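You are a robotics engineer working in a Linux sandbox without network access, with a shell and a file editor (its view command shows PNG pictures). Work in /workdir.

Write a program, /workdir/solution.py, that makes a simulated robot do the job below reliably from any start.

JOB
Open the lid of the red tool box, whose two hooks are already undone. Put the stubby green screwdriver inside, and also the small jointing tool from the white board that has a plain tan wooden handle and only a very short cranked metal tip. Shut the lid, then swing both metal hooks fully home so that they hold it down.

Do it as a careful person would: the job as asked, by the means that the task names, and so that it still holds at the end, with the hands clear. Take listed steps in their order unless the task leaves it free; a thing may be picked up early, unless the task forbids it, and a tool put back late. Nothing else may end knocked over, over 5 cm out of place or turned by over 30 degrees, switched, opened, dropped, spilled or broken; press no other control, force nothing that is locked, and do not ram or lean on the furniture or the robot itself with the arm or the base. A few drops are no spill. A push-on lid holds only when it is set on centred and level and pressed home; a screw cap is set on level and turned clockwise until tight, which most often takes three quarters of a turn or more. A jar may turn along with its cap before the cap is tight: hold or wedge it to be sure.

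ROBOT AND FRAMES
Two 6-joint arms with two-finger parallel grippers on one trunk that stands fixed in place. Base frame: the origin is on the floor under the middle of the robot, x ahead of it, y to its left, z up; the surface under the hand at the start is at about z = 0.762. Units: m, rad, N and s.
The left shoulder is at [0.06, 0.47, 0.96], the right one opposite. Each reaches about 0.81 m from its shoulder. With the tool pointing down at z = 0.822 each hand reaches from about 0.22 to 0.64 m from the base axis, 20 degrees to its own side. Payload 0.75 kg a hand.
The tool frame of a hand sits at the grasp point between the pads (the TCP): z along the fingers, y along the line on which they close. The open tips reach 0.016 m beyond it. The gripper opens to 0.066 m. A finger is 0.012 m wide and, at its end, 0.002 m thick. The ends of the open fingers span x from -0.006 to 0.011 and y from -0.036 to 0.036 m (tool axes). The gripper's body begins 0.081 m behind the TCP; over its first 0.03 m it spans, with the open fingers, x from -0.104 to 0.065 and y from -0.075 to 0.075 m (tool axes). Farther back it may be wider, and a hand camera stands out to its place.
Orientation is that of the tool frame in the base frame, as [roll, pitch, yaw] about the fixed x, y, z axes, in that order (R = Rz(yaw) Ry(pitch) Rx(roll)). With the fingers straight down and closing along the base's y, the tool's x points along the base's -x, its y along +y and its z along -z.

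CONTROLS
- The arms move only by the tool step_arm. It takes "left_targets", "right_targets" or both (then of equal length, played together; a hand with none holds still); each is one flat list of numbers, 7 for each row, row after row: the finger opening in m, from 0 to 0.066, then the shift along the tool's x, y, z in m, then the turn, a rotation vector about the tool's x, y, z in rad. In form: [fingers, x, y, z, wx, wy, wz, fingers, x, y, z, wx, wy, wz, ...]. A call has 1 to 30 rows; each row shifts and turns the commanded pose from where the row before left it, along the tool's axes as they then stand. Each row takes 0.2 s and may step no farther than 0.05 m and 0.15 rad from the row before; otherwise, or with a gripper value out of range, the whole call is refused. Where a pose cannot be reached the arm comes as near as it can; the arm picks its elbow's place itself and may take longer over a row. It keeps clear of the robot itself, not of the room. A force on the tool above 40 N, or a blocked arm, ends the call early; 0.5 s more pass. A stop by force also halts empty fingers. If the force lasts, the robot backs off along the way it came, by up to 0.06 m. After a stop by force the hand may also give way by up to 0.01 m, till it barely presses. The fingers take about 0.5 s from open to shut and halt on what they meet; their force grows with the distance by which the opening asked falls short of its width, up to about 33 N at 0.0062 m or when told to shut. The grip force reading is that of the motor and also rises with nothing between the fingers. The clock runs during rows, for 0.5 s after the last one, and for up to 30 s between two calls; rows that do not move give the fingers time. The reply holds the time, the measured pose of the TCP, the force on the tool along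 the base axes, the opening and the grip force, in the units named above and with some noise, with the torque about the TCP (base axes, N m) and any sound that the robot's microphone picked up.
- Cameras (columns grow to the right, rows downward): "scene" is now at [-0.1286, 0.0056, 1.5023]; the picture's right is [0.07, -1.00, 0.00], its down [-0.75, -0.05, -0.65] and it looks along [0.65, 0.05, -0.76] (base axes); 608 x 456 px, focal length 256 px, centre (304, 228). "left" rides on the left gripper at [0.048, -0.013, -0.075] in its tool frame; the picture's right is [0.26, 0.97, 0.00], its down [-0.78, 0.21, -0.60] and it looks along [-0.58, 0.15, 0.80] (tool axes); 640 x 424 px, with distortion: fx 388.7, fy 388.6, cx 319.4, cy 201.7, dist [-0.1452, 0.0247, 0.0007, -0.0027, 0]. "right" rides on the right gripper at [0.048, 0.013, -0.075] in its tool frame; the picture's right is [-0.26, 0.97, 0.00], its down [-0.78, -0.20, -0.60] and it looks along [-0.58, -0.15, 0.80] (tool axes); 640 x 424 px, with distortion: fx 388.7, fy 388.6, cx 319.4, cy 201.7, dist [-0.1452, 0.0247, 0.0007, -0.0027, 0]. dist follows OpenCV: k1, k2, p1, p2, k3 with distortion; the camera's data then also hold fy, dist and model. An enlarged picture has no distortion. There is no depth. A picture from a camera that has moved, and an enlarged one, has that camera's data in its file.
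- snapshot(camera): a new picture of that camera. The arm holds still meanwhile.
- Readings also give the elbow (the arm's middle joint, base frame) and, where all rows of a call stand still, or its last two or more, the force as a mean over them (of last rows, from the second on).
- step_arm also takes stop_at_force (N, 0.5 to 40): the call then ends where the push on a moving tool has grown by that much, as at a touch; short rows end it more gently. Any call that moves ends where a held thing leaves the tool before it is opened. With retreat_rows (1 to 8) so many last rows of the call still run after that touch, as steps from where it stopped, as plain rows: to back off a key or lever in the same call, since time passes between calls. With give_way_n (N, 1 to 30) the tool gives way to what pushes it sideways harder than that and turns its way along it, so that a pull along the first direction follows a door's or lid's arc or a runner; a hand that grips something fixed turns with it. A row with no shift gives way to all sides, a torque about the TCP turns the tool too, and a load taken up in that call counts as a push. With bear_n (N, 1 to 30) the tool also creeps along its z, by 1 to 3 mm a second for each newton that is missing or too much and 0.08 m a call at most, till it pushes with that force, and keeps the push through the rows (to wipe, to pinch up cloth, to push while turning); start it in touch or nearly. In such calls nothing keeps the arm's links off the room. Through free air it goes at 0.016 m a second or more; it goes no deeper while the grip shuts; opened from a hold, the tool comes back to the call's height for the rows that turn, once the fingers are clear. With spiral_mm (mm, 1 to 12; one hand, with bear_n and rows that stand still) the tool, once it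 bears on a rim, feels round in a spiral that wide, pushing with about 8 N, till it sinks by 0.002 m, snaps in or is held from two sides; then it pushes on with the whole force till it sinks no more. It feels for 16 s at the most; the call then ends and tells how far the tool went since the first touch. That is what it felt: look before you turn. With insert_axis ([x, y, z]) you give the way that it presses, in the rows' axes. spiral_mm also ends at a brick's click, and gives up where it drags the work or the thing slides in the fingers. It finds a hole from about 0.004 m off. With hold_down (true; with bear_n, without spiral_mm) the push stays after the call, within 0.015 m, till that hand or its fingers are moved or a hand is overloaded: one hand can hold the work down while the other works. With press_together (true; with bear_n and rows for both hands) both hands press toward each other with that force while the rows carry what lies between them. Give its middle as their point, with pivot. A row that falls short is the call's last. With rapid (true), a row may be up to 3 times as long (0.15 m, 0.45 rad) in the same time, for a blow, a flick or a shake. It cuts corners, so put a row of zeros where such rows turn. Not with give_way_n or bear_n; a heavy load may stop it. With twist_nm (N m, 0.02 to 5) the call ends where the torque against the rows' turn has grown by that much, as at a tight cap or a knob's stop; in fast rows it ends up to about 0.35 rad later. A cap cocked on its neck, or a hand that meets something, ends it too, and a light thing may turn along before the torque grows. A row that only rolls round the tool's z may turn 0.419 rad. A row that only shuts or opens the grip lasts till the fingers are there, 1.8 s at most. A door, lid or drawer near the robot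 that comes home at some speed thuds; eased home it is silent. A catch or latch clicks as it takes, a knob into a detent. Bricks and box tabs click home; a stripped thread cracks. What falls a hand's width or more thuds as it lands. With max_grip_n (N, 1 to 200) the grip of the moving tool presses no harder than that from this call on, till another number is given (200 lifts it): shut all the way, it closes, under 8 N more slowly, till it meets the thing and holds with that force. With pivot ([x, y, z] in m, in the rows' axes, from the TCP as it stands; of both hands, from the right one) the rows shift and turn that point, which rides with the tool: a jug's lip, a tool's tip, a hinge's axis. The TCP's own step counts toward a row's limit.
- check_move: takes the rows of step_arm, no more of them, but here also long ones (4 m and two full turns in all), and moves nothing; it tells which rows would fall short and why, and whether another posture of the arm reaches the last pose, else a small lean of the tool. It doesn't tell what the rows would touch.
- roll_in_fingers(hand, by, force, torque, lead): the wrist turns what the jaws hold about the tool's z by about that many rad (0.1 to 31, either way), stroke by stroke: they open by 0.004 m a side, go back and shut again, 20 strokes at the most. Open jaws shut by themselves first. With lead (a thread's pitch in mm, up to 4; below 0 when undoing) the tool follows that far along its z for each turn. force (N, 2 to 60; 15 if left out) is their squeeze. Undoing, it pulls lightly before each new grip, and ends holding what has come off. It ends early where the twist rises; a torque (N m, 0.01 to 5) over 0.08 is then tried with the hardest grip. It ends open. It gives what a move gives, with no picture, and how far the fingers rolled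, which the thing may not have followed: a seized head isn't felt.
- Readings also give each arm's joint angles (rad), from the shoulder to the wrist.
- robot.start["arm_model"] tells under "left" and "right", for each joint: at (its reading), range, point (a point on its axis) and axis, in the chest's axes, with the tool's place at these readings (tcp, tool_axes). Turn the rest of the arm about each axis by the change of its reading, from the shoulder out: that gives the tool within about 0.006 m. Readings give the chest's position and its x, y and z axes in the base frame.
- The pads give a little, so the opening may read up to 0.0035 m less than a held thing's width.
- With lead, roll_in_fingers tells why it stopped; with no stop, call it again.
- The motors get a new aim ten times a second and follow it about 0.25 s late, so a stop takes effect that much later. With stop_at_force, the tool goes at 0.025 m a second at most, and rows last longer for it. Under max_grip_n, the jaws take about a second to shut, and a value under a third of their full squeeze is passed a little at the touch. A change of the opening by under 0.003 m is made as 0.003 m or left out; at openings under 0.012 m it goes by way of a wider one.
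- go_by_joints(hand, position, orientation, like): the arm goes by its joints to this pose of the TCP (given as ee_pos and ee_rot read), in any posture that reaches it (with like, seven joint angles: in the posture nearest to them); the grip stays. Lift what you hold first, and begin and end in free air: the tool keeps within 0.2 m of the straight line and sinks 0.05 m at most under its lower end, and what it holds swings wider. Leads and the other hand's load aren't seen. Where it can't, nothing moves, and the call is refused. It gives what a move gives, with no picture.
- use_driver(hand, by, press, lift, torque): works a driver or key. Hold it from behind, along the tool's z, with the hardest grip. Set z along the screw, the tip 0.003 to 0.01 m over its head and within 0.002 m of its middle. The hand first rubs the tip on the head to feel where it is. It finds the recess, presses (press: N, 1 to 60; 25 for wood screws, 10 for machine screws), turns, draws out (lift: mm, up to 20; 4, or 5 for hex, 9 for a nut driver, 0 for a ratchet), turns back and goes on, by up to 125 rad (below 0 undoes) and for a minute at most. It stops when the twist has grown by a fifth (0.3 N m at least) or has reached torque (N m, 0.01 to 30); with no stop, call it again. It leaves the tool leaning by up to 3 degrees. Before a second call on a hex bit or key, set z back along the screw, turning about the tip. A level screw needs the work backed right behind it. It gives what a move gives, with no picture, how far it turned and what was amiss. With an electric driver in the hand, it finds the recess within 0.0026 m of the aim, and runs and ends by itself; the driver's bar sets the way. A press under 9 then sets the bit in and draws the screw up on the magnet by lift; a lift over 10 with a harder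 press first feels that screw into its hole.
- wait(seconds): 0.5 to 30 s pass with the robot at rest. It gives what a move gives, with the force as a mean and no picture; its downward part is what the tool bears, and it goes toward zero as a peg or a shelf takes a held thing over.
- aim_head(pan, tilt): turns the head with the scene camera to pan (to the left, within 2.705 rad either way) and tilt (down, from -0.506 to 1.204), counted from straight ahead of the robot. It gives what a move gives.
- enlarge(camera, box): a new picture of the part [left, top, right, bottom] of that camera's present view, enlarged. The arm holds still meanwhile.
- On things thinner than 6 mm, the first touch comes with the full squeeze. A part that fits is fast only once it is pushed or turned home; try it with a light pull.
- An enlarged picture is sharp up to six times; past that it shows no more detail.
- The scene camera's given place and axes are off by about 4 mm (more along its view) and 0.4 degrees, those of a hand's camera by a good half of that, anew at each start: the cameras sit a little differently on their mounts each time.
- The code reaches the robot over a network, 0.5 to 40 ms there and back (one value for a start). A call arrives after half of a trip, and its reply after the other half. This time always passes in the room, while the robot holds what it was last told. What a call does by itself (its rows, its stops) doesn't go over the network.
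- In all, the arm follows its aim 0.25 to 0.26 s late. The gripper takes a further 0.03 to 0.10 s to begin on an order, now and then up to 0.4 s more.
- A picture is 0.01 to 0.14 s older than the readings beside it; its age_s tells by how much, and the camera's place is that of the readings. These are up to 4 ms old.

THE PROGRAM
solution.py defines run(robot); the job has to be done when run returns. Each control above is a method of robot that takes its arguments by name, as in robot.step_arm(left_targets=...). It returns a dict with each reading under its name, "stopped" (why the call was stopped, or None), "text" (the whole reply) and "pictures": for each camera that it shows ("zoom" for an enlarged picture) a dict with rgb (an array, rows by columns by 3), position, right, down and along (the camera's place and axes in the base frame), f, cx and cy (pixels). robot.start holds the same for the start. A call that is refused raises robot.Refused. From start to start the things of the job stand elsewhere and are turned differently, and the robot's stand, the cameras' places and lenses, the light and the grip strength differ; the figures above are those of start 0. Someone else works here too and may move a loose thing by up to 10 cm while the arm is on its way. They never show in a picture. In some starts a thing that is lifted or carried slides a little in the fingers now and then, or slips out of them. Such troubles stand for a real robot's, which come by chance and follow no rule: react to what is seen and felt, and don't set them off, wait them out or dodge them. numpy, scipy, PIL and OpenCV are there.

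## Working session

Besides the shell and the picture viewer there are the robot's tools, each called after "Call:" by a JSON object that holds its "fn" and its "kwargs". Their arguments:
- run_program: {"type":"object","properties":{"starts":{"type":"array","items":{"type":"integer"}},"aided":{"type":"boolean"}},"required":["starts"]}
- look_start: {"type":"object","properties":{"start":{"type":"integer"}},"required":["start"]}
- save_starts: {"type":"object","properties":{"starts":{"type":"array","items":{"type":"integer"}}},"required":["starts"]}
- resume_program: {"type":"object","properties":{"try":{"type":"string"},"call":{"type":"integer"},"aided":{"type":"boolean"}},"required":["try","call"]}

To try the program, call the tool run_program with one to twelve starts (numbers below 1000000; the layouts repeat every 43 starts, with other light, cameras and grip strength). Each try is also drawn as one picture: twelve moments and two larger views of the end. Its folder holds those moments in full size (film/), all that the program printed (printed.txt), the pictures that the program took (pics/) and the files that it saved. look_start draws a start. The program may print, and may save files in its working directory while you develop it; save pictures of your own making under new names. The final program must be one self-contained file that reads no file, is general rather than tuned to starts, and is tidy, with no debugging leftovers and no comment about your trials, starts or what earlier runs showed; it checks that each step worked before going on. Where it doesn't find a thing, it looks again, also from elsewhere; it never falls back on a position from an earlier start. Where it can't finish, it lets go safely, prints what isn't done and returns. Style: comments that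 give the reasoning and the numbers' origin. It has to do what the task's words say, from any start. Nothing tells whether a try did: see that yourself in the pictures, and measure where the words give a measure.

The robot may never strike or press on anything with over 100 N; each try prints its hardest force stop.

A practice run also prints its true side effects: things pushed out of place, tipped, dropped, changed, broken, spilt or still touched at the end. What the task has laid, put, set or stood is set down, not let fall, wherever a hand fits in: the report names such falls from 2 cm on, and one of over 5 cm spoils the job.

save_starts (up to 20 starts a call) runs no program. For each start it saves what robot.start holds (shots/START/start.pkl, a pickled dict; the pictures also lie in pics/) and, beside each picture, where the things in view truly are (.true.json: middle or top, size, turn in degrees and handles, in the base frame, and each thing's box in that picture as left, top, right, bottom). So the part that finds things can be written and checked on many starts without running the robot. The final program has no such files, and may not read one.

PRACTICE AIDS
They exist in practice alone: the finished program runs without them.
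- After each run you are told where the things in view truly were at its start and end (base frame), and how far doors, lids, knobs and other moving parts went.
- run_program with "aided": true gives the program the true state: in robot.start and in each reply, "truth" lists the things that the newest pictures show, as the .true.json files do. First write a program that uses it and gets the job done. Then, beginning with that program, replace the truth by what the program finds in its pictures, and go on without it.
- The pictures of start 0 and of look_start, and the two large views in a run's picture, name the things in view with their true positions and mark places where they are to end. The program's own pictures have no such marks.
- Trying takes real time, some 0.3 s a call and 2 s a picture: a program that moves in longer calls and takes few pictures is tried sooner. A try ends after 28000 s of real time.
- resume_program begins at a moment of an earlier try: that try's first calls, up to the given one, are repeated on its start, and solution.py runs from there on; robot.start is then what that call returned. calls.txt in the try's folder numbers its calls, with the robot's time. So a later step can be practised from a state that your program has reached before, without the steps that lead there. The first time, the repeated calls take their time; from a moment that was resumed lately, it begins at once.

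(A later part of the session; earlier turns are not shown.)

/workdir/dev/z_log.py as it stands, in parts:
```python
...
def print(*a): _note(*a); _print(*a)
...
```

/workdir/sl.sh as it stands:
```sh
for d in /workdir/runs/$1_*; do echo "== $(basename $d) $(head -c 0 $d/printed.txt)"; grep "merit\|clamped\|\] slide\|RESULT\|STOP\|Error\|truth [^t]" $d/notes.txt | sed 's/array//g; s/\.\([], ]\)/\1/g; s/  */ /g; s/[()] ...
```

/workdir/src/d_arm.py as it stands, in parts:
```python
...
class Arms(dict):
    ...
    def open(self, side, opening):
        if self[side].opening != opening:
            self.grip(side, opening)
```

```bash
cd /workdir; cat src/e_things.py; cat n.sh r.sh mk.sh; cat dev/lib.py dev/sub.py; ls; ls dev
```

```text
# ---------------------------------------------------------------- the other things on the bench
def search_tin(picture, around=None):
    """The best match for the tin's outline, as (score, place): anywhere, or around a place."""
    a = degrees(0, 350, 10)
    rim = np.c_[TIN_R * np.cos(a), TIN_R * np.sin(a), 0 * a + TIN_TOP]
    if around is None:
        x, y = grid(np.arange(0.26, 0.62, 0.007), np.arange(-0.55, 0.55, 0.007))
    else:
        x, y = grid(*(middle + np.linspace(-0.015, 0.015, 21) for middle in around))
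    feet = np.c_[x, y, 0 * x][:, None]
    across = TIN_R * unit(np.cross(feet - picture.eye, Z))
    heights = np.outer(np.linspace(TABLE + 0.02, TIN_TOP - 0.02, 9), Z)
    flanks = np.concatenate([feet + across + heights, feet - across + heights], 1)
    maps = picture.edge_maps(2 if around is None else 1)
    score = (picture.edge_strength(maps, feet + rim, unit(np.cross(Z, rim))).mean(1)
             + picture.edge_strength(maps, flanks, Z).mean(1)) / 2
    return score.max(), feet[score.argmax(), 0, :2]


# The parts of a tool's likeness.  There are two flanks, up to three bands of skin and up to two
# pieces of metal.  BEYOND is where the metal would go on if it were a longer tool's.
BEYOND, BUTT, FLANK, SKIN, METAL = 0, 1, 2, 4, 7


def tool_rings(tool):
    """A tool as rings: centre, axis, radius, the normal's share along and across, and the part."""
    rings = []
    for a, b in zip(np.array(tool.outline), np.array(tool.outline[1:])):
        way, count = unit(b - a), int(np.ceil(np.linalg.norm(b - a) / (0.15 * tool.half)))
        rings += [(x, 0, 0, *X, r, -way[1], way[0], BUTT if x < -0.85 * tool.half else FLANK)
                  for x, r in a + np.outer(np.arange(count) + 0.5, b - a) / count]
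    pieces = list(enumerate(zip(np.array(tool.metal), np.array(tool.metal[1:])), METAL))
    for part, (a, b) in pieces + [(BEYOND, pieces[-1][1])]:
        rings += [(*(a + t * (b - a)), 0, *unit(b - a), 0, METAL_R, 0, 1, part)
                  for t in ((1.2, 1.35, 1.5) if part == BEYOND else np.linspace(0.2, 0.92, 5))]
    return np.hsplit(np.array(rings), [3, 6, 7, 8, 9])


def likeness(parts):
    """One score, 0 to 1, from those of the parts (first axis).  The weakest count most."""
    parts[BEYOND] = 1 - parts[BEYOND]
    return (np.maximum(parts, 0.01) ** -2).mean(0) ** -0.5


class ToolSearch:
    """Looks for a tool in a picture, within a radius of a point and at that point's height.

    The picture is redrawn as from above, a millimetre to the pixel.  Slopes are those of the
    brightness's logarithm, so that they are alike in light and in shade.
    """
    PIXEL = 0.001

    def __init__(self, picture, tool, middle, radius):
        self.tool, self.middle, self.radius = tool, middle, radius
        self.top = picture.from_above(middle, radius + 2 * tool.half + 0.06, self.PIXEL)
        tone = cv2.GaussianBlur(np.log(np.float32(self.top.rgb) + 15), (0, 0), 0.7)
        gx, gy = (cv2.Sobel(tone, -1, *d) / 8 for d in ((1, 0), (0, 1)))
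        xx, xy, yy = ((a * b).mean(2) for a, b in ((gx, gx), (gx, gy), (gy, gy)))
        ways = np.float32([(np.cos(a), np.sin(a)) for a in degrees(0, 165, 15)])
        slopes = [np.sqrt(np.abs(xx * c * c + 2 * xy * c * s + yy * s * s)) for c, s in ways]
        edges = []
        for k, way in enumerate(ways):     # an edge is steeper than what lies beside it
            beside = sum(cv2.warpAffine(slopes[k], np.c_[np.eye(2), step * way], xx.shape[::-1])
                         for step in (-2.5, 2.5))
            sharp = np.maximum(slopes[k] - slopes[k - 6] - 0.45 * beside, 0)
            edges.append(sharp / (sharp + 0.015))
        if tool is SCREWDRIVER:
            # Green ends and a grey middle.  The lamps are blue and orange, so green is told
            # against the mean of red and blue.  Amid the box's paint the light itself may be red.
            red, green, blue = np.moveaxis(cv2.blur(tone, (3, 3)), 2, 0)
            cast = np.clip(1.5 * cv2.blur(red - green, (60, 60)) - 0.4, 0, 0.5)
            ends, waist = (np.minimum(green - (r + blue) / 2 - 0.08, green - r + 0.15) / 0.12
                            for r in (red - cast, red))
            skin = [np.clip(ends, 0, 1), np.clip(1 - waist, 0, 1)]
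        else:
            # Shaded across, as it is round, and plain along, where the others are speckled.
            soft = [cv2.blur(slope, (5, 5)) for slope in slopes]
            skin = [soft[k] / (soft[k] + 0.01) / (1 + (soft[k - 6] / 0.012) ** 2) for k in range(12)]
        # What speaks for the tool at each pixel, with edges allowed to lie 1 or 2 pixels off.
        # What isn't in sight counts about as much as a chance match.
        self.maps = {}
        for slack in (1, 2):
            disc = cv2.getStructuringElement(cv2.MORPH_ELLIPSE, (2 * slack + 1,) * 2)
            maps = [cv2.blur(cv2.dilate(edge, disc), (3, 3)) for edge in edges] + skin
            maps.append(np.full_like(xx, 0.3))
            self.maps[slack] = np.where(self.top.free > 0.99, maps, np.float32(0.3))

    def probes(self, states):
        """Where each state is looked up, as (map, row, column), and each part's weights."""
        tool, top, poses = self.tool, self.top, lying(self.tool, states)
        centre, axis, radius, along, across, part = tool_rings(tool)
        sight = unit(centre - place(inv(poses), [top.eye]))
        ahead = (sight * axis).sum(-1, keepdims=True)
        away = unit(sight - ahead * axis)
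        side = np.cross(axis, away)
        # The outline lies where the surface's normal is square to the line of sight.
        cos = np.clip(-along * ahead / (across * np.sqrt(1 - ahead ** 2)), -1, 1)
        radials = [cos * away + s * np.sqrt(1 - cos ** 2) * side for s in (-1, 1)]
        points = [centre + radius * radial for radial in radials]
        ways = [np.cross(along * axis + across * radial, sight) for radial in radials]
        parts = [part[:, 0], part[:, 0] + (part[:, 0] == FLANK)]
        body = (radius[:, 0] > 0.7 * tool.radius) & (np.abs(centre[:, 0]) < 0.045)
        band = np.digitize(centre[body, 0], (-0.019, 0.015)) * (tool is SCREWDRIVER)
        for s in (-0.55, 0, 0.55):
            points.append((centre + radius * (s * side - np.sqrt(1 - s * s) * away))[:, body])
            ways.append(0 * points[-1] + X)
            parts.append(SKIN + band)
        uv, normal = top.normals(place(poses, np.hstack(points)),
                                 np.hstack(ways) @ np.swapaxes(poses[:, :3, :3], 1, 2))
        layers, skin = direction_bins(normal), np.s_[:, 2 * len(centre):]
        layers[skin] = 12 + (np.tile(band % 2, 3) if tool is SCREWDRIVER else layers[skin])
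        layers[np.hstack([cos[..., 0]] * 2 + [cos[:, body, 0]] * 3) < -0.9] = -1     # the far side
        u, v = np.moveaxis(np.clip(np.rint(uv).astype(int), 0, len(top.rgb) - 1), -1, 0)
        weights = np.hstack(parts) == np.unique(np.hstack(parts))[:, None]
        return (layers, v, u), np.float32(weights / weights.sum(1, keepdims=True))

    def matches(self, yaws, overs, count=1):
        """The best few matches as (score, state), the best first.  Tries every third pixel."""
        yaw, over = grid(yaws, overs)
        states = np.c_[np.tile(self.middle, (len(yaw), 1)), yaw, over]
        probes, weights = self.probes(states)
        n, found = int(self.radius / self.PIXEL), []
        for state, *own in zip(states, *probes):
            values = [self.maps[2][k, v - n:v + n:3, u - n:u + n:3] for k, v, u in zip(*own)]
            scores = likeness(np.tensordot(weights, values, 1))
            v, u = np.unravel_index(scores.argmax(), scores.shape)
            found.append((scores.max(), state + self.PIXEL * np.r_[3 * u - n, n - 3 * v, 0, 0, 0]))
        best = []
        for _, state in best_first(found):
            if all(np.linalg.norm((state - other) * [1, 1, 1, 0.05, 1]) > 0.02 for other in best):
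                best.append(state)
        return best_first(self.refine(state) for state in best[:count])

    def refine(self, state):
        """Improves a match by a random search that narrows in rounds."""
        random = np.random.default_rng(0)
        states = state[None]
        for slack, spread in ((2, 1), (2, 0.6), (1, 0.4), (1, 0.2)):
            steps = spread * random.normal(size=(150, 5)) * [0.002, 0.002, 0, 0.04, 0]
            states = np.r_[states, np.resize(states, steps.shape) + steps]
            probes, weights = self.probes(states)
            scores = likeness(weights @ self.maps[slack][probes].T)
            states = states[np.argsort(-scores)[:10]]
        return scores.max(), states[0]
#!/bin/bash
# condensed notes of a run
grep -v "TEXT heard: thud$\|match\|> survey\|lid \[\|tin 0\|learn\|settle\|take_handle\|hook_angle\|front\|calibrate" /workdir/runs/$1/notes.txt | cut -c1-${2:-150} | sed 's/array//g; s/  */ /g'
#!/bin/bash
# one line per try: oddities
for d in /workdir/runs/$1_*; do n=$d/notes.txt; echo "== $(basename $d) L$(( ${d##*start} % 43 )) conf $(grep -o 'confirm [0-9.]*' $n | cut -d' ' -f2 | xargs) | in $(grep -o 'inside [0-9.]*' $n | cut -d' ' -f2 | xargs) | spotmin $(grep -o 'spot [0-9.]*' $n | cut -d' ' -f2 | sort -n | head -1) | room $(grep -o 'room [0-9] [-0-9]*' $n | cut -d' ' -f3 | xargs) | hook $(grep '\] hook -\?1 ' $n | cut -d' ' -f4- | tr '\n' ';') $(grep -o 'cpu.*' $n)"
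grep "STOP\|TEXT\|Trying\|Error\|Not done\|force 3[6-9]\|force [4-9]\|learn .* False\|truth " $n | grep -v "truth stubby\|truth short j\|Trying again, as stopped" | cut -c1-140 | sed 's/  */ /g'; done
#!/bin/bash
cd /workdir; cat src/[a-y]_*.py "$@" > solution.py; python -m py_compile solution.py && wc -l solution.py
import sys,time,pickle,glob,json,os
exec(''.join(open(f).read() for f in sorted(glob.glob('/workdir/src/[a-y]_*.py'))))
from util import true_box,start_truth,montage,label,loadpic
np.set_printoptions(precision=3,suppress=True,linewidth=160)
def boxT(s):
    c,B=true_box(s);T=shift(c);T[:3,:3]=B;return T
def things(s):
    T=start_truth(s);a=T['stubby screwdriver']['centre']
    return shift(a)@turn(2,-np.pi/2)@shift([-0.0215,0,0.0005]),shift([a[0]+0.294,a[1]-0.643,0.791])@turn(2,np.radians(67))@shift([-0.0155,0.0275,0]),a[:2]
def motors_of(r,side):
    T=shift(r[NAME[side]+'_ee_pos']);T[:3,:3]=Rotation.from_euler('xyz',r[NAME[side]+'_ee_rot']).as_matrix();return joints(side,T)[0]
def mkpic(data,cam,r):
    p=Picture(data,cam,motors_of(r,cam) if cam else None)
    b=[arm_balls(s,motors_of(r,s),r[NAME[s]+'_grip_width']) for s in(LEFT,RIGHT)];p.mask(*(np.concatenate(x) for x in zip(*b)));return p
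def dots(im,p,P,col=(0,255,0),r=1):
    for u,v in p.pixels(P):cv2.circle(im,(int(u*16),int(v*16)),r*12,col,-1,cv2.LINE_AA,4)
def show(p):
    im=p.rgb.copy();im[cv2.morphologyEx(np.uint8(p.free>0.99),cv2.MORPH_GRADIENT,np.ones((2,2)))>0]=(0,255,255);return im
note=lambda *a:None
def entries(run):
    return pickle.load(open(glob.glob(f'/workdir/runs/{run}/log.pkl')[0],'rb'))
def epic(e):
    d=dict(e['data']);d['rgb']=cv2.imdecode(e['jpg'],1);p=Picture(d,e['camera'],e['motors']);p.pose=e['pose']
    h,w=p.free.shape;p.free=np.unpackbits(e['free'])[:h*w].reshape(h,w).astype(np.float32);return p
def truepose(e,tool):
    if tool is SCREWDRIVER:
        t=e['truth']['stubby screwdriver'];return shift(t['centre'])@turn(2,np.radians(t['yaw']))@shift([-0.0195,0,0.0005])
    t=e['truth']['short jointer'];return shift(t['centre'])@turn(2,np.radians(t['yaw']))@shift([-0.02,0.0173,-0.001])@turn(2,-0.089)
def topview(p,T,hx,hy,res):
    A,B=np.meshgrid(np.arange(*hx,res),-np.arange(*hy,res))
    return sample(p.rgb,p.pixels(place(T,np.c_[A.ravel(),B.ravel(),0*A.ravel()]))).reshape(*A.shape,3)
def sub(file,a,b):
    p='/workdir/src/'+file;s=open(p).read();assert s.count(a)==1,(s.count(a),a);open(p,'w').write(s.replace(a,b))
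def cut(file,first,last,b):
    "replace from `first` up to (not including) `last`"
    p='/workdir/src/'+file;s=open(p).read();assert s.count(first)==1,first;i=s.index(first);j=s.index(last,i) if last else len(s);open(p,'w').write(s[:i]+b+s[j:])
__pycache__
dev
mk.sh
mont.py
n.sh
pics
r.sh
runs
shots
sl.sh
solution.py
src
start0
tab.py
view
base.py
ds.py
e1.py
e2.py
e3.py
e4.py
e_things_old.py
err.pkl
err1.py
f1.py
f2.py
f3.py
f4.py
f5.py
f6.py
feas.py
feas2.py
feas3.py
fit0.py
fr.py
fr2.py
g.py
g2.py
h1.py
h2.py
hk.py
j1.py
j2.py
j3.py
j4.py
j5.py
j6.py
lib.py
m1.py
m2.py
m3.py
m4.py
prof.py
s1.py
st2.py
st3.py
st4.py
stand.py
sub.py
t1.py
t2.py
t3.py
t4.py
util.py
v1.py
v2.py
v3.py
v4.py
v5.py
v6.py
z_aid.py
z_data.py
z_exp.py
z_hook.py
z_log.py
z_slide.py
```

```bash
cd /workdir; ls runs | tail -40 | xargs; for s in 174 175; do echo == $s; grep -v "match\|spot\|confirm" runs/027_start$s/notes.txt | sed 's/array//g; s/  */ /g' | awk '/open_lid/,/> stow/' | head -24 | cut -c1-170;  grep -v "match\|spot\|confirm" runs/027_start$s/notes.txt | sed 's/array//g; s/  */ /g' | awk '/shut_lid/,0' | head -24 | cut -c1-170; done
```

```text
019_start90 019_start92 019_start96 019_start99 020_start99 021_start106 021_start43 021_start56 021_start77 021_start82 021_start83 021_start92 022_start133 022_start135 022_start139 022_start150 022_start152 022_start154 023_start133 024_start133 024_start135 024_start139 024_start150 024_start152 025_start133 025_start135 025_start150 025_start154 026_start139 026_start150 026_start152 026_start43 027_start173 027_start174 027_start175 027_start177 027_start179 027_start180 027_start182 027_start193
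== 174
[29] > open_lid
[29] > take_handle 1
[32] learn 1 True [ 0.87 46. 0.69] box [0.447 0.041] 181.0 (([-2.3, -1.2]), 'lid', -0.0)
[34] settle 1 1.2
[36] truth tool box [0.449, 0.042, 0.822] -> [0.457, 0.045, 0.822] -87.0
[36] truth tan rag [0.563, -0.013, 0.765] -> [0.571, -0.008, 0.765] None
[36] force 32
[38] force 34
[39] settle 1 3.6
[41] learn -1 False [ 0.35 332. 2.07] box [0.447 0.041] 181.0 (([-11.3, 1.8]), 'lid', 23.1)
[42] learn 0 False [ 0.22 465. 1.15] box [0.447 0.041] 181.0 (([-11.3, 1.8]), 'lid', 23.4)
[42] Trying again, as the box is not where it was.
[45] > survey
[48] lid [1.12 0.8 ]
[48] learn 0 True [ 0.91 359. 2.62] box [0.455 0.037] 183.2 (([-2.5, -1.4]), 'lid', -0.0)
[49] tin 0.7970966 [0.378 0.409]
[49] > open_lid
[49] > take_handle 1
[51] learn 1 True [ 0.98 47. 0.93] box [0.455 0.037] 183.3 (([-2.1, -1.4]), 'lid', -0.0)
[53] settle 1 0.4
[55] truth tool box [0.457, 0.038, 0.822] -> [0.466, 0.04, 0.822] -84.0
[55] force 33
[56] force 31
[58] settle 1 5.4
[124] > shut_lid
[126] learn -1 True [ 0.73 321. 1.13] box [0.467 0.033] 186.2 (([ 0.5, -1.6]), 'lid', 105.0)
[130] truth stubby screwdriver [0.415, 0.098, 0.783] -> [0.404, 0.098, 0.783] -145.0
[130] truth tool box [0.466, 0.035, 0.823] -> [0.457, 0.038, 0.823] -81.0
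[130] truth short jointer [0.517, 0.032, 0.779] -> [0.509, 0.037, 0.779] 105.0
[132] settle -1 1.0
[132] > take_handle 1
[135] learn 1 False [ 0.25 77. 1.7 ] box [0.467 0.033] 186.2 (([12.5, -4.6]), 'lid', 29.7)
[136] learn 0 False [ 0.28 400. 1.48] box [0.467 0.033] 186.2 (([12.5, -4.6]), 'lid', 29.7)
[136] Trying again, as the box is not where it was.
[137] truth stubby screwdriver [0.399, 0.097, 0.783] -> [0.408, 0.101, 0.785] -147.0
[137] truth tool box [0.454, 0.038, 0.823] -> [0.46, 0.038, 0.824] -84.0
[137] truth short jointer [0.505, 0.037, 0.779] -> [0.511, 0.035, 0.779] 103.0
[138] truth stubby screwdriver [0.408, 0.101, 0.785] -> [0.451, 0.121, 0.798] -162.0
[138] truth tool box [0.46, 0.038, 0.824] -> [0.484, 0.045, 0.833] -100.0
[138] truth short jointer [0.511, 0.035, 0.779] -> [0.532, 0.029, 0.788] 88.0
[138] force 32
[139] truth stubby screwdriver [0.451, 0.121, 0.798] -> [0.492, 0.159, 0.802] 172.0
[139] truth tool box [0.484, 0.045, 0.833] -> [0.489, 0.076, 0.836] -125.0
[139] truth short jointer [0.532, 0.029, 0.788] -> [0.525, 0.042, 0.791] 62.0
[139] truth filler paddle [0.836, 0.261, 0.809] -> [0.865, 0.261, 0.809] -147.0
[139] force 31
[140] truth stubby screwdriver [0.492, 0.159, 0.802] -> [0.491, 0.161, 0.794] 172.0
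[140] > survey
== 175
[47] > open_lid
[47] > take_handle -1
[50] learn -1 True [ 0.7 149. 2.9] box [ 0.386 -0.135] 186.1 (([5.6, 7. ]), 'lid', -0.0)
[52] settle -1 1.2
[54] force 30
[55] force 31
[56] force 32
[57] settle -1 3.9
[59] learn 1 True [ 0.7 344. 2.87] box [ 0.392 -0.133] 186.4 (([7.9, 3.1]), 'lid', 27.6)
[68] > survey
[70] lid [1.1 1.29]
[70] learn 0 True [ 0.58 621. 1.52] box [ 0.394 -0.128] 185.6 (([10. , 6.9]), 'lid', 105.0)
[71] tin 0.8352133 [0.378 0.266]
[71] room 5 9 False
[71] > stow screwdriver
[124] > shut_lid
[126] learn 1 True [ 0.49 203. 1.97] box [ 0.395 -0.129] 186.0 (([10.8, 5.8]), 'lid', 105.0)
[130] truth stubby screwdriver [0.376, -0.051, 0.782] -> [0.369, -0.055, 0.782] -178.0
[130] truth tool box [0.381, -0.136, 0.822] -> [0.371, -0.14, 0.822] -88.0
[130] truth short jointer [0.359, -0.181, 0.778] -> [0.347, -0.184, 0.778] -82.0
[131] settle 1 2.0
[131] > take_handle -1
[134] learn -1 False [ 0.23 112. 3.51] box [ 0.395 -0.129] 186.0 (([24.8, 10.8]), 'lid', 28.1)
[135] learn 0 False [ 0.2 391. 2.66] box [ 0.395 -0.129] 186.0 (([24.8, 10.8]), 'lid', 28.1)
[135] Trying again, as the box is not where it was.
[137] truth stubby screwdriver [0.37, -0.055, 0.782] -> [0.367, -0.062, 0.782] -160.0
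[137] truth tool box [0.371, -0.141, 0.822] -> [0.395, -0.142, 0.822] -69.0
[137] truth short jointer [0.347, -0.185, 0.778] -> [0.385, -0.191, 0.778] -65.0
[138] truth stubby screwdriver [0.367, -0.062, 0.782] -> [0.348, -0.1, 0.782] -142.0
[138] truth tool box [0.395, -0.142, 0.822] -> [0.399, -0.168, 0.822] -52.0
[138] truth short jointer [0.385, -0.191, 0.778] -> [0.404, -0.218, 0.778] -47.0
[139] > survey
[141] TEXT heard: thud
[142] lid [0.7 0.69]
[142] learn 0 False [ 0.1 359. 1.72] box [ 0.395 -0.129] 186.0 (([-3.2, 40.8]), 'lid', -0.0)
[143] learn 0 True [ 0.9 297. 0.25] box [ 0.406 -0.165] -139.6 (([8.1, 5.2]), 'lid', -0.0)
[144] tin 0.831562 [0.377 0.265]
[144] > shut_hook -1
[146] learn 1 True [ 0.73 399. 1.67] box [ 0.406 -0.164] -139.7 (([7.9, 5.9]), 'lid', -0.0)
```

```bash
cd /workdir; cat dev/g2.py; cat dev/m4.py; ls runs/027_start174 runs/027_start174/film; sed -n 1,5p runs/027_start174/calls.txt | cut -c1-300
```

```text
from lib import *
for s in range(43):
    b=boxT(s);sd,jt,tin=things(s)
    m,h,f=plan_lid(b,BODY+tin_solids(tin)+tool_solids(SCREWDRIVER,sd)+[slab(TABLE)])
    if b[0,0]>0:
        q,sp=joints(h.side,h.path);rel=[(inv(b@lid_pose(a))@p) for a,p in ((0,h.path[1]),(RELAY if f else LID_OPEN,h.path[-2]))]
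        print(s,round(m*1000),NAME[h.side],bool(f),(inv(b)@h.path[1])[:3,2].round(2),(inv(b)@h.path[-2])[:3,2].round(2),h.path[-2,:3,3].round(2),h.path[-1,:3,3].round(2),'body',(clearance(*arm_balls(h.side,q,0.04),BODY).min()*1000).round())
from lib import *
import lib
class J(Job):
    def __init__(j,s):
        j.estimate=Estimate();j.home=boxT(s);j.estimate.set_box(j.home,0.001);sd,jt,j.tin=things(s);j.tin=np.array(j.tin)
        j.places={SCREWDRIVER:sd,JOINTER:jt};j.stowed={};j.lid=LID_OPEN;j.misses=dict.fromkeys(TOOLS,0);j.setbacks=0;j.slides=0;j.n={}
    def ease(j,box,w):
        t=time.time();r=Job.ease(j,box,w);k=getattr(w,'name',w);a=j.n.setdefault(k,[0,0]);a[0]+=1;a[1]+=round(time.time()-t,1);return r
    def slide_box(j,goal):
        print('   goal',((goal-j.home)[:2,3]*1000).round(),np.degrees(yaw_of(inv(j.home)@goal)).round(),[round(Job.ease(j,goal,w)*1000) for w in (SLIDE,LID,*j.places,*ENDS)]);j.slides+=1
        j.estimate.set_box(goal,0.001)
if __name__=='__main__':
  for s in (eval(sys.argv[2]) if sys.argv[2:] else [0,4,6,10,21,23,25,20,39,2])[int(sys.argv[1])::2]:
    j=J(s);t=time.time();print(s,[round(Job.ease(j,j.box,w)*1000) for w in (LID,*TOOLS,*ENDS)])
    works=(*TOOLS,LID,*ENDS)
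    for k in range(3):
        while j.make_room(works[k:]): print('   before',getattr(works[k],'name',works[k]))
        j.places.pop(works[k],0)
    print('  ','%.0fs'%(time.time()-t),{k:v[0] for k,v in j.n.items()},flush=True)
runs/027_start174:
calls.txt
film
film.png
log.pkl
notes.txt
pics
printed.txt
solution.py

runs/027_start174/film:
00_0s.png
01_23s.png
02_41s.png
03_65s.png
04_86s.png
05_104s.png
06_128s.png
07_163s.png
08_197s.png
09_244s.png
10_289s.png
11_322s.png
1 3.6 s step_arm
2 7.8 s step_arm
3 7.8 s enlarge
4 9.4 s enlarge
5 9.8 s enlarge
```

```bash
cd /workdir; grep -v "match\|spot\|confirm" runs/027_start173/notes.txt | sed 's/array//g; s/  */ /g' | awk '/open_lid/,0' | head -50 | cut -c1-170
```

```text
[30] > open_lid
[30] > take_handle 1
[33] learn 1 True [ 0.78 92. 1.26] box [ 0.352 -0.125] -0.3 (([-2.2, 3.6]), 'lid', -0.0)
[35] settle 1 0.6
[40] settle 1 3.1
[42] learn -1 False [ 0.35 418. 3.75] box [ 0.352 -0.125] -0.3 (([-1.2, 1.6]), 'lid', 28.7)
[43] learn 0 True [ 0.54 453. 1.21] box [ 0.351 -0.123] -0.2 (([-2. , 3.9]), 'lid', 28.7)
[51] truth tool box [0.352, -0.127, 0.822] -> [0.335, -0.084, 0.829] 87.0
[51] > survey
[52] truth tool box [0.335, -0.084, 0.829] -> [0.34, -0.077, 0.822] 85.0
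[53] lid [0.94 1.02]
[53] learn 0 True [ 0.44 514. 5.69] box [ 0.336 -0.125] -5.0 (([ -4.4, -47.8]), 'lid', 105.0)
[54] tin 0.75662524 [0.378 0.215]
[54] room 5 9 False
[54] > stow screwdriver
[54] > pick screwdriver
[56] learn -1 False [ 0.25 71. 1.22] box [ 0.336 -0.125] -5.0 (([ -4.4, -47.8]), 'lid', 105.0)
[58] learn -1 True [ 0.54 211. 1.83] box [ 0.336 -0.125] -5.1 (([ -3.9, -48. ]), 'lid', 105.0)
[59] settle -1 2.9
[60] learn -1 False [ 0.38 178. 1.39] box [ 0.336 -0.125] -5.1 (([ -3.9, -48. ]), 'lid', 105.0)
[62] settle -1 1.4
[63] lower [ 0.4 -0.3 -0. ]
[64] grip screwdriver 0.0352
[65] truth stubby screwdriver [0.381, 0.209, 0.939] -> [0.381, 0.209, 1.008] -92.0
[65] > put
[66] truth stubby screwdriver [0.381, 0.209, 1.008] -> [0.353, -0.072, 0.951] -98.0
[67] learn -1 False [ 0.38 85. 1.05] box [ 0.336 -0.125] -5.1 (([ -3.9, -48. ]), 'lid', 105.0)
[68] learn 0 True [ 0.46 498. 1.06] box [ 0.336 -0.125] -5.2 (([ -4.4, -48.1]), 'lid', 105.0)
[69] settle -1 2.0
[70] truth stubby screwdriver [0.357, -0.072, 0.948] -> [0.353, -0.072, 0.798] -98.0
[70] lower [-0.1 2.1 1.2]
[73] truth stubby screwdriver [0.354, -0.073, 0.797] -> [0.356, -0.085, 0.782] -98.0
[77] learn -1 True [ 0.48 119. 0.77] box [ 0.335 -0.125] -5.2 (([ -4.6, -47.8]), 'lid', 105.0)
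[77] inside 0.74 [ 0.359 -0.052 0.782 4.562 0. ]
[77] > survey
[80] lid [0.95 1.06]
[80] learn 0 True [ 0.46 509. 0.45] box [ 0.335 -0.126] -5.3 (([ -5.1, -48.8]), 'lid', 105.0)
[81] tin 0.75608516 [0.378 0.215]
[81] room 4 9 False
[81] > stow jointer
[81] > pick jointer
[84] learn 1 False 0 box [ 0.335 -0.126] -5.3 (([ -5.1, -48.8]), 'lid', 105.0)
[86] learn 1 False 0 box [ 0.335 -0.126] -5.3 (([ -5.1, -48.8]), 'lid', 105.0)
[87] settle 1 3.6
[88] learn 1 False 0 box [ 0.335 -0.126] -5.3 (([ -5.1, -48.8]), 'lid', 105.0)
[90] settle 1 1.1
[91] lower [-2.2 -1.1 -4.7]
[93] grip jointer 0.0246
[94] truth short jointer [0.678, -0.433, 0.792] -> [0.677, -0.436, 0.859] 68.0
[94] > put
```

```bash
cd /workdir; cat > dev/d1.py <<'E'
import glob,re,sys,numpy as np,pickle
for d in sorted(sum([glob.glob('/workdir/runs/%s_*'%r) for r in sys.argv[1:]],[])):
    try: L=pickle.load(open(d+'/log.pkl','rb'))
    except Exception as e: continue
    L=[e for e in L if 'tool box' in e['truth']]
    if not L: continue
    c0=np.array(L[0]['truth']['tool box']['centre']);y0=L[0]['truth']['tool box']['yaw'];out=[];last=None;prev=None
    for e in L:
        t=e['truth']['tool box'];v=((np.array(t['centre'])-c0)[:2]*1000).round().astype(int).tolist()+[int((t['yaw']-y0+180)%360-180)]
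        if last is None or np.abs(np.subtract(v,last)).max()>2: out.append('%s%s'%(prev or '',tuple(v)));last=v
        prev=e['what'].split()[0] if e['what'] else ''
        if prev in('survey','take_handle','hook_angle'): prev=prev[:4]
    s=int(d.split('start')[1]);print(d[14:],'L%d'%(s%43),' '.join(out[1:]).replace(', ',',')[:260])
E
python dev/d1.py 021 025 026 027
```

```text
021_start106 L20 
021_start43 L0 
021_start56 L13 shut_hook(0,6,1)
021_start77 L34 shut_hook(2,-4,-1)
021_start82 L39 shut_hook(2,-4,-1)
021_start83 L40 
021_start92 L6 shut_hook(0,-4,-2)
025_start133 L4 take(-7,1,1) slide_box(0,12,11)
025_start135 L6 slide_box(-38,-7,-13) shut_hook(-36,-12,-14)
025_start150 L21 take(-9,3,-1) slide_box(-2,6,24)
025_start154 L25 take(-5,-2,-1) slide_box(-26,20,7)
026_start139 L10 take(8,-14,-3) slide_box(-15,-3,22)
026_start150 L21 take(-3,0,0) slide_box(-10,-17,23)
026_start152 L23 take(-3,6,0) slide_box(-11,-2,10) shut_hook(-11,1,10) shut_hook(-10,-3,10)
026_start43 L0 take(-3,4,1) slide_box(5,1,6) shut_hook(6,10,8)
027_start173 L1 take(-14,52,-5) take(48,-35,-37) slide_box(12,-51,-10) take(9,-47,-10) shut_hook(4,-37,-9) shut_hook(-4,-51,-10)
027_start174 L2 take(9,-3,3) take(17,-7,5) shut_lid(5,-4,9) take(39,38,-36)
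027_start175 L3 take(4,6,0) shut_lid(-10,2,-4) take(18,-28,33)
027_start177 L5 shut_hook(2,-5,0) shut_hook(3,-2,0)
027_start179 L7 take(7,2,-1) take(8,5,-1) shut_hook(9,-1,0) shut_hook(11,3,-1)
027_start180 L8 take(3,1,-1) shut_hook(5,4,-1)
027_start182 L10 take(4,-14,-4) slide_box(2,-20,23)
027_start193 L21 slide_box(7,4,23)
```

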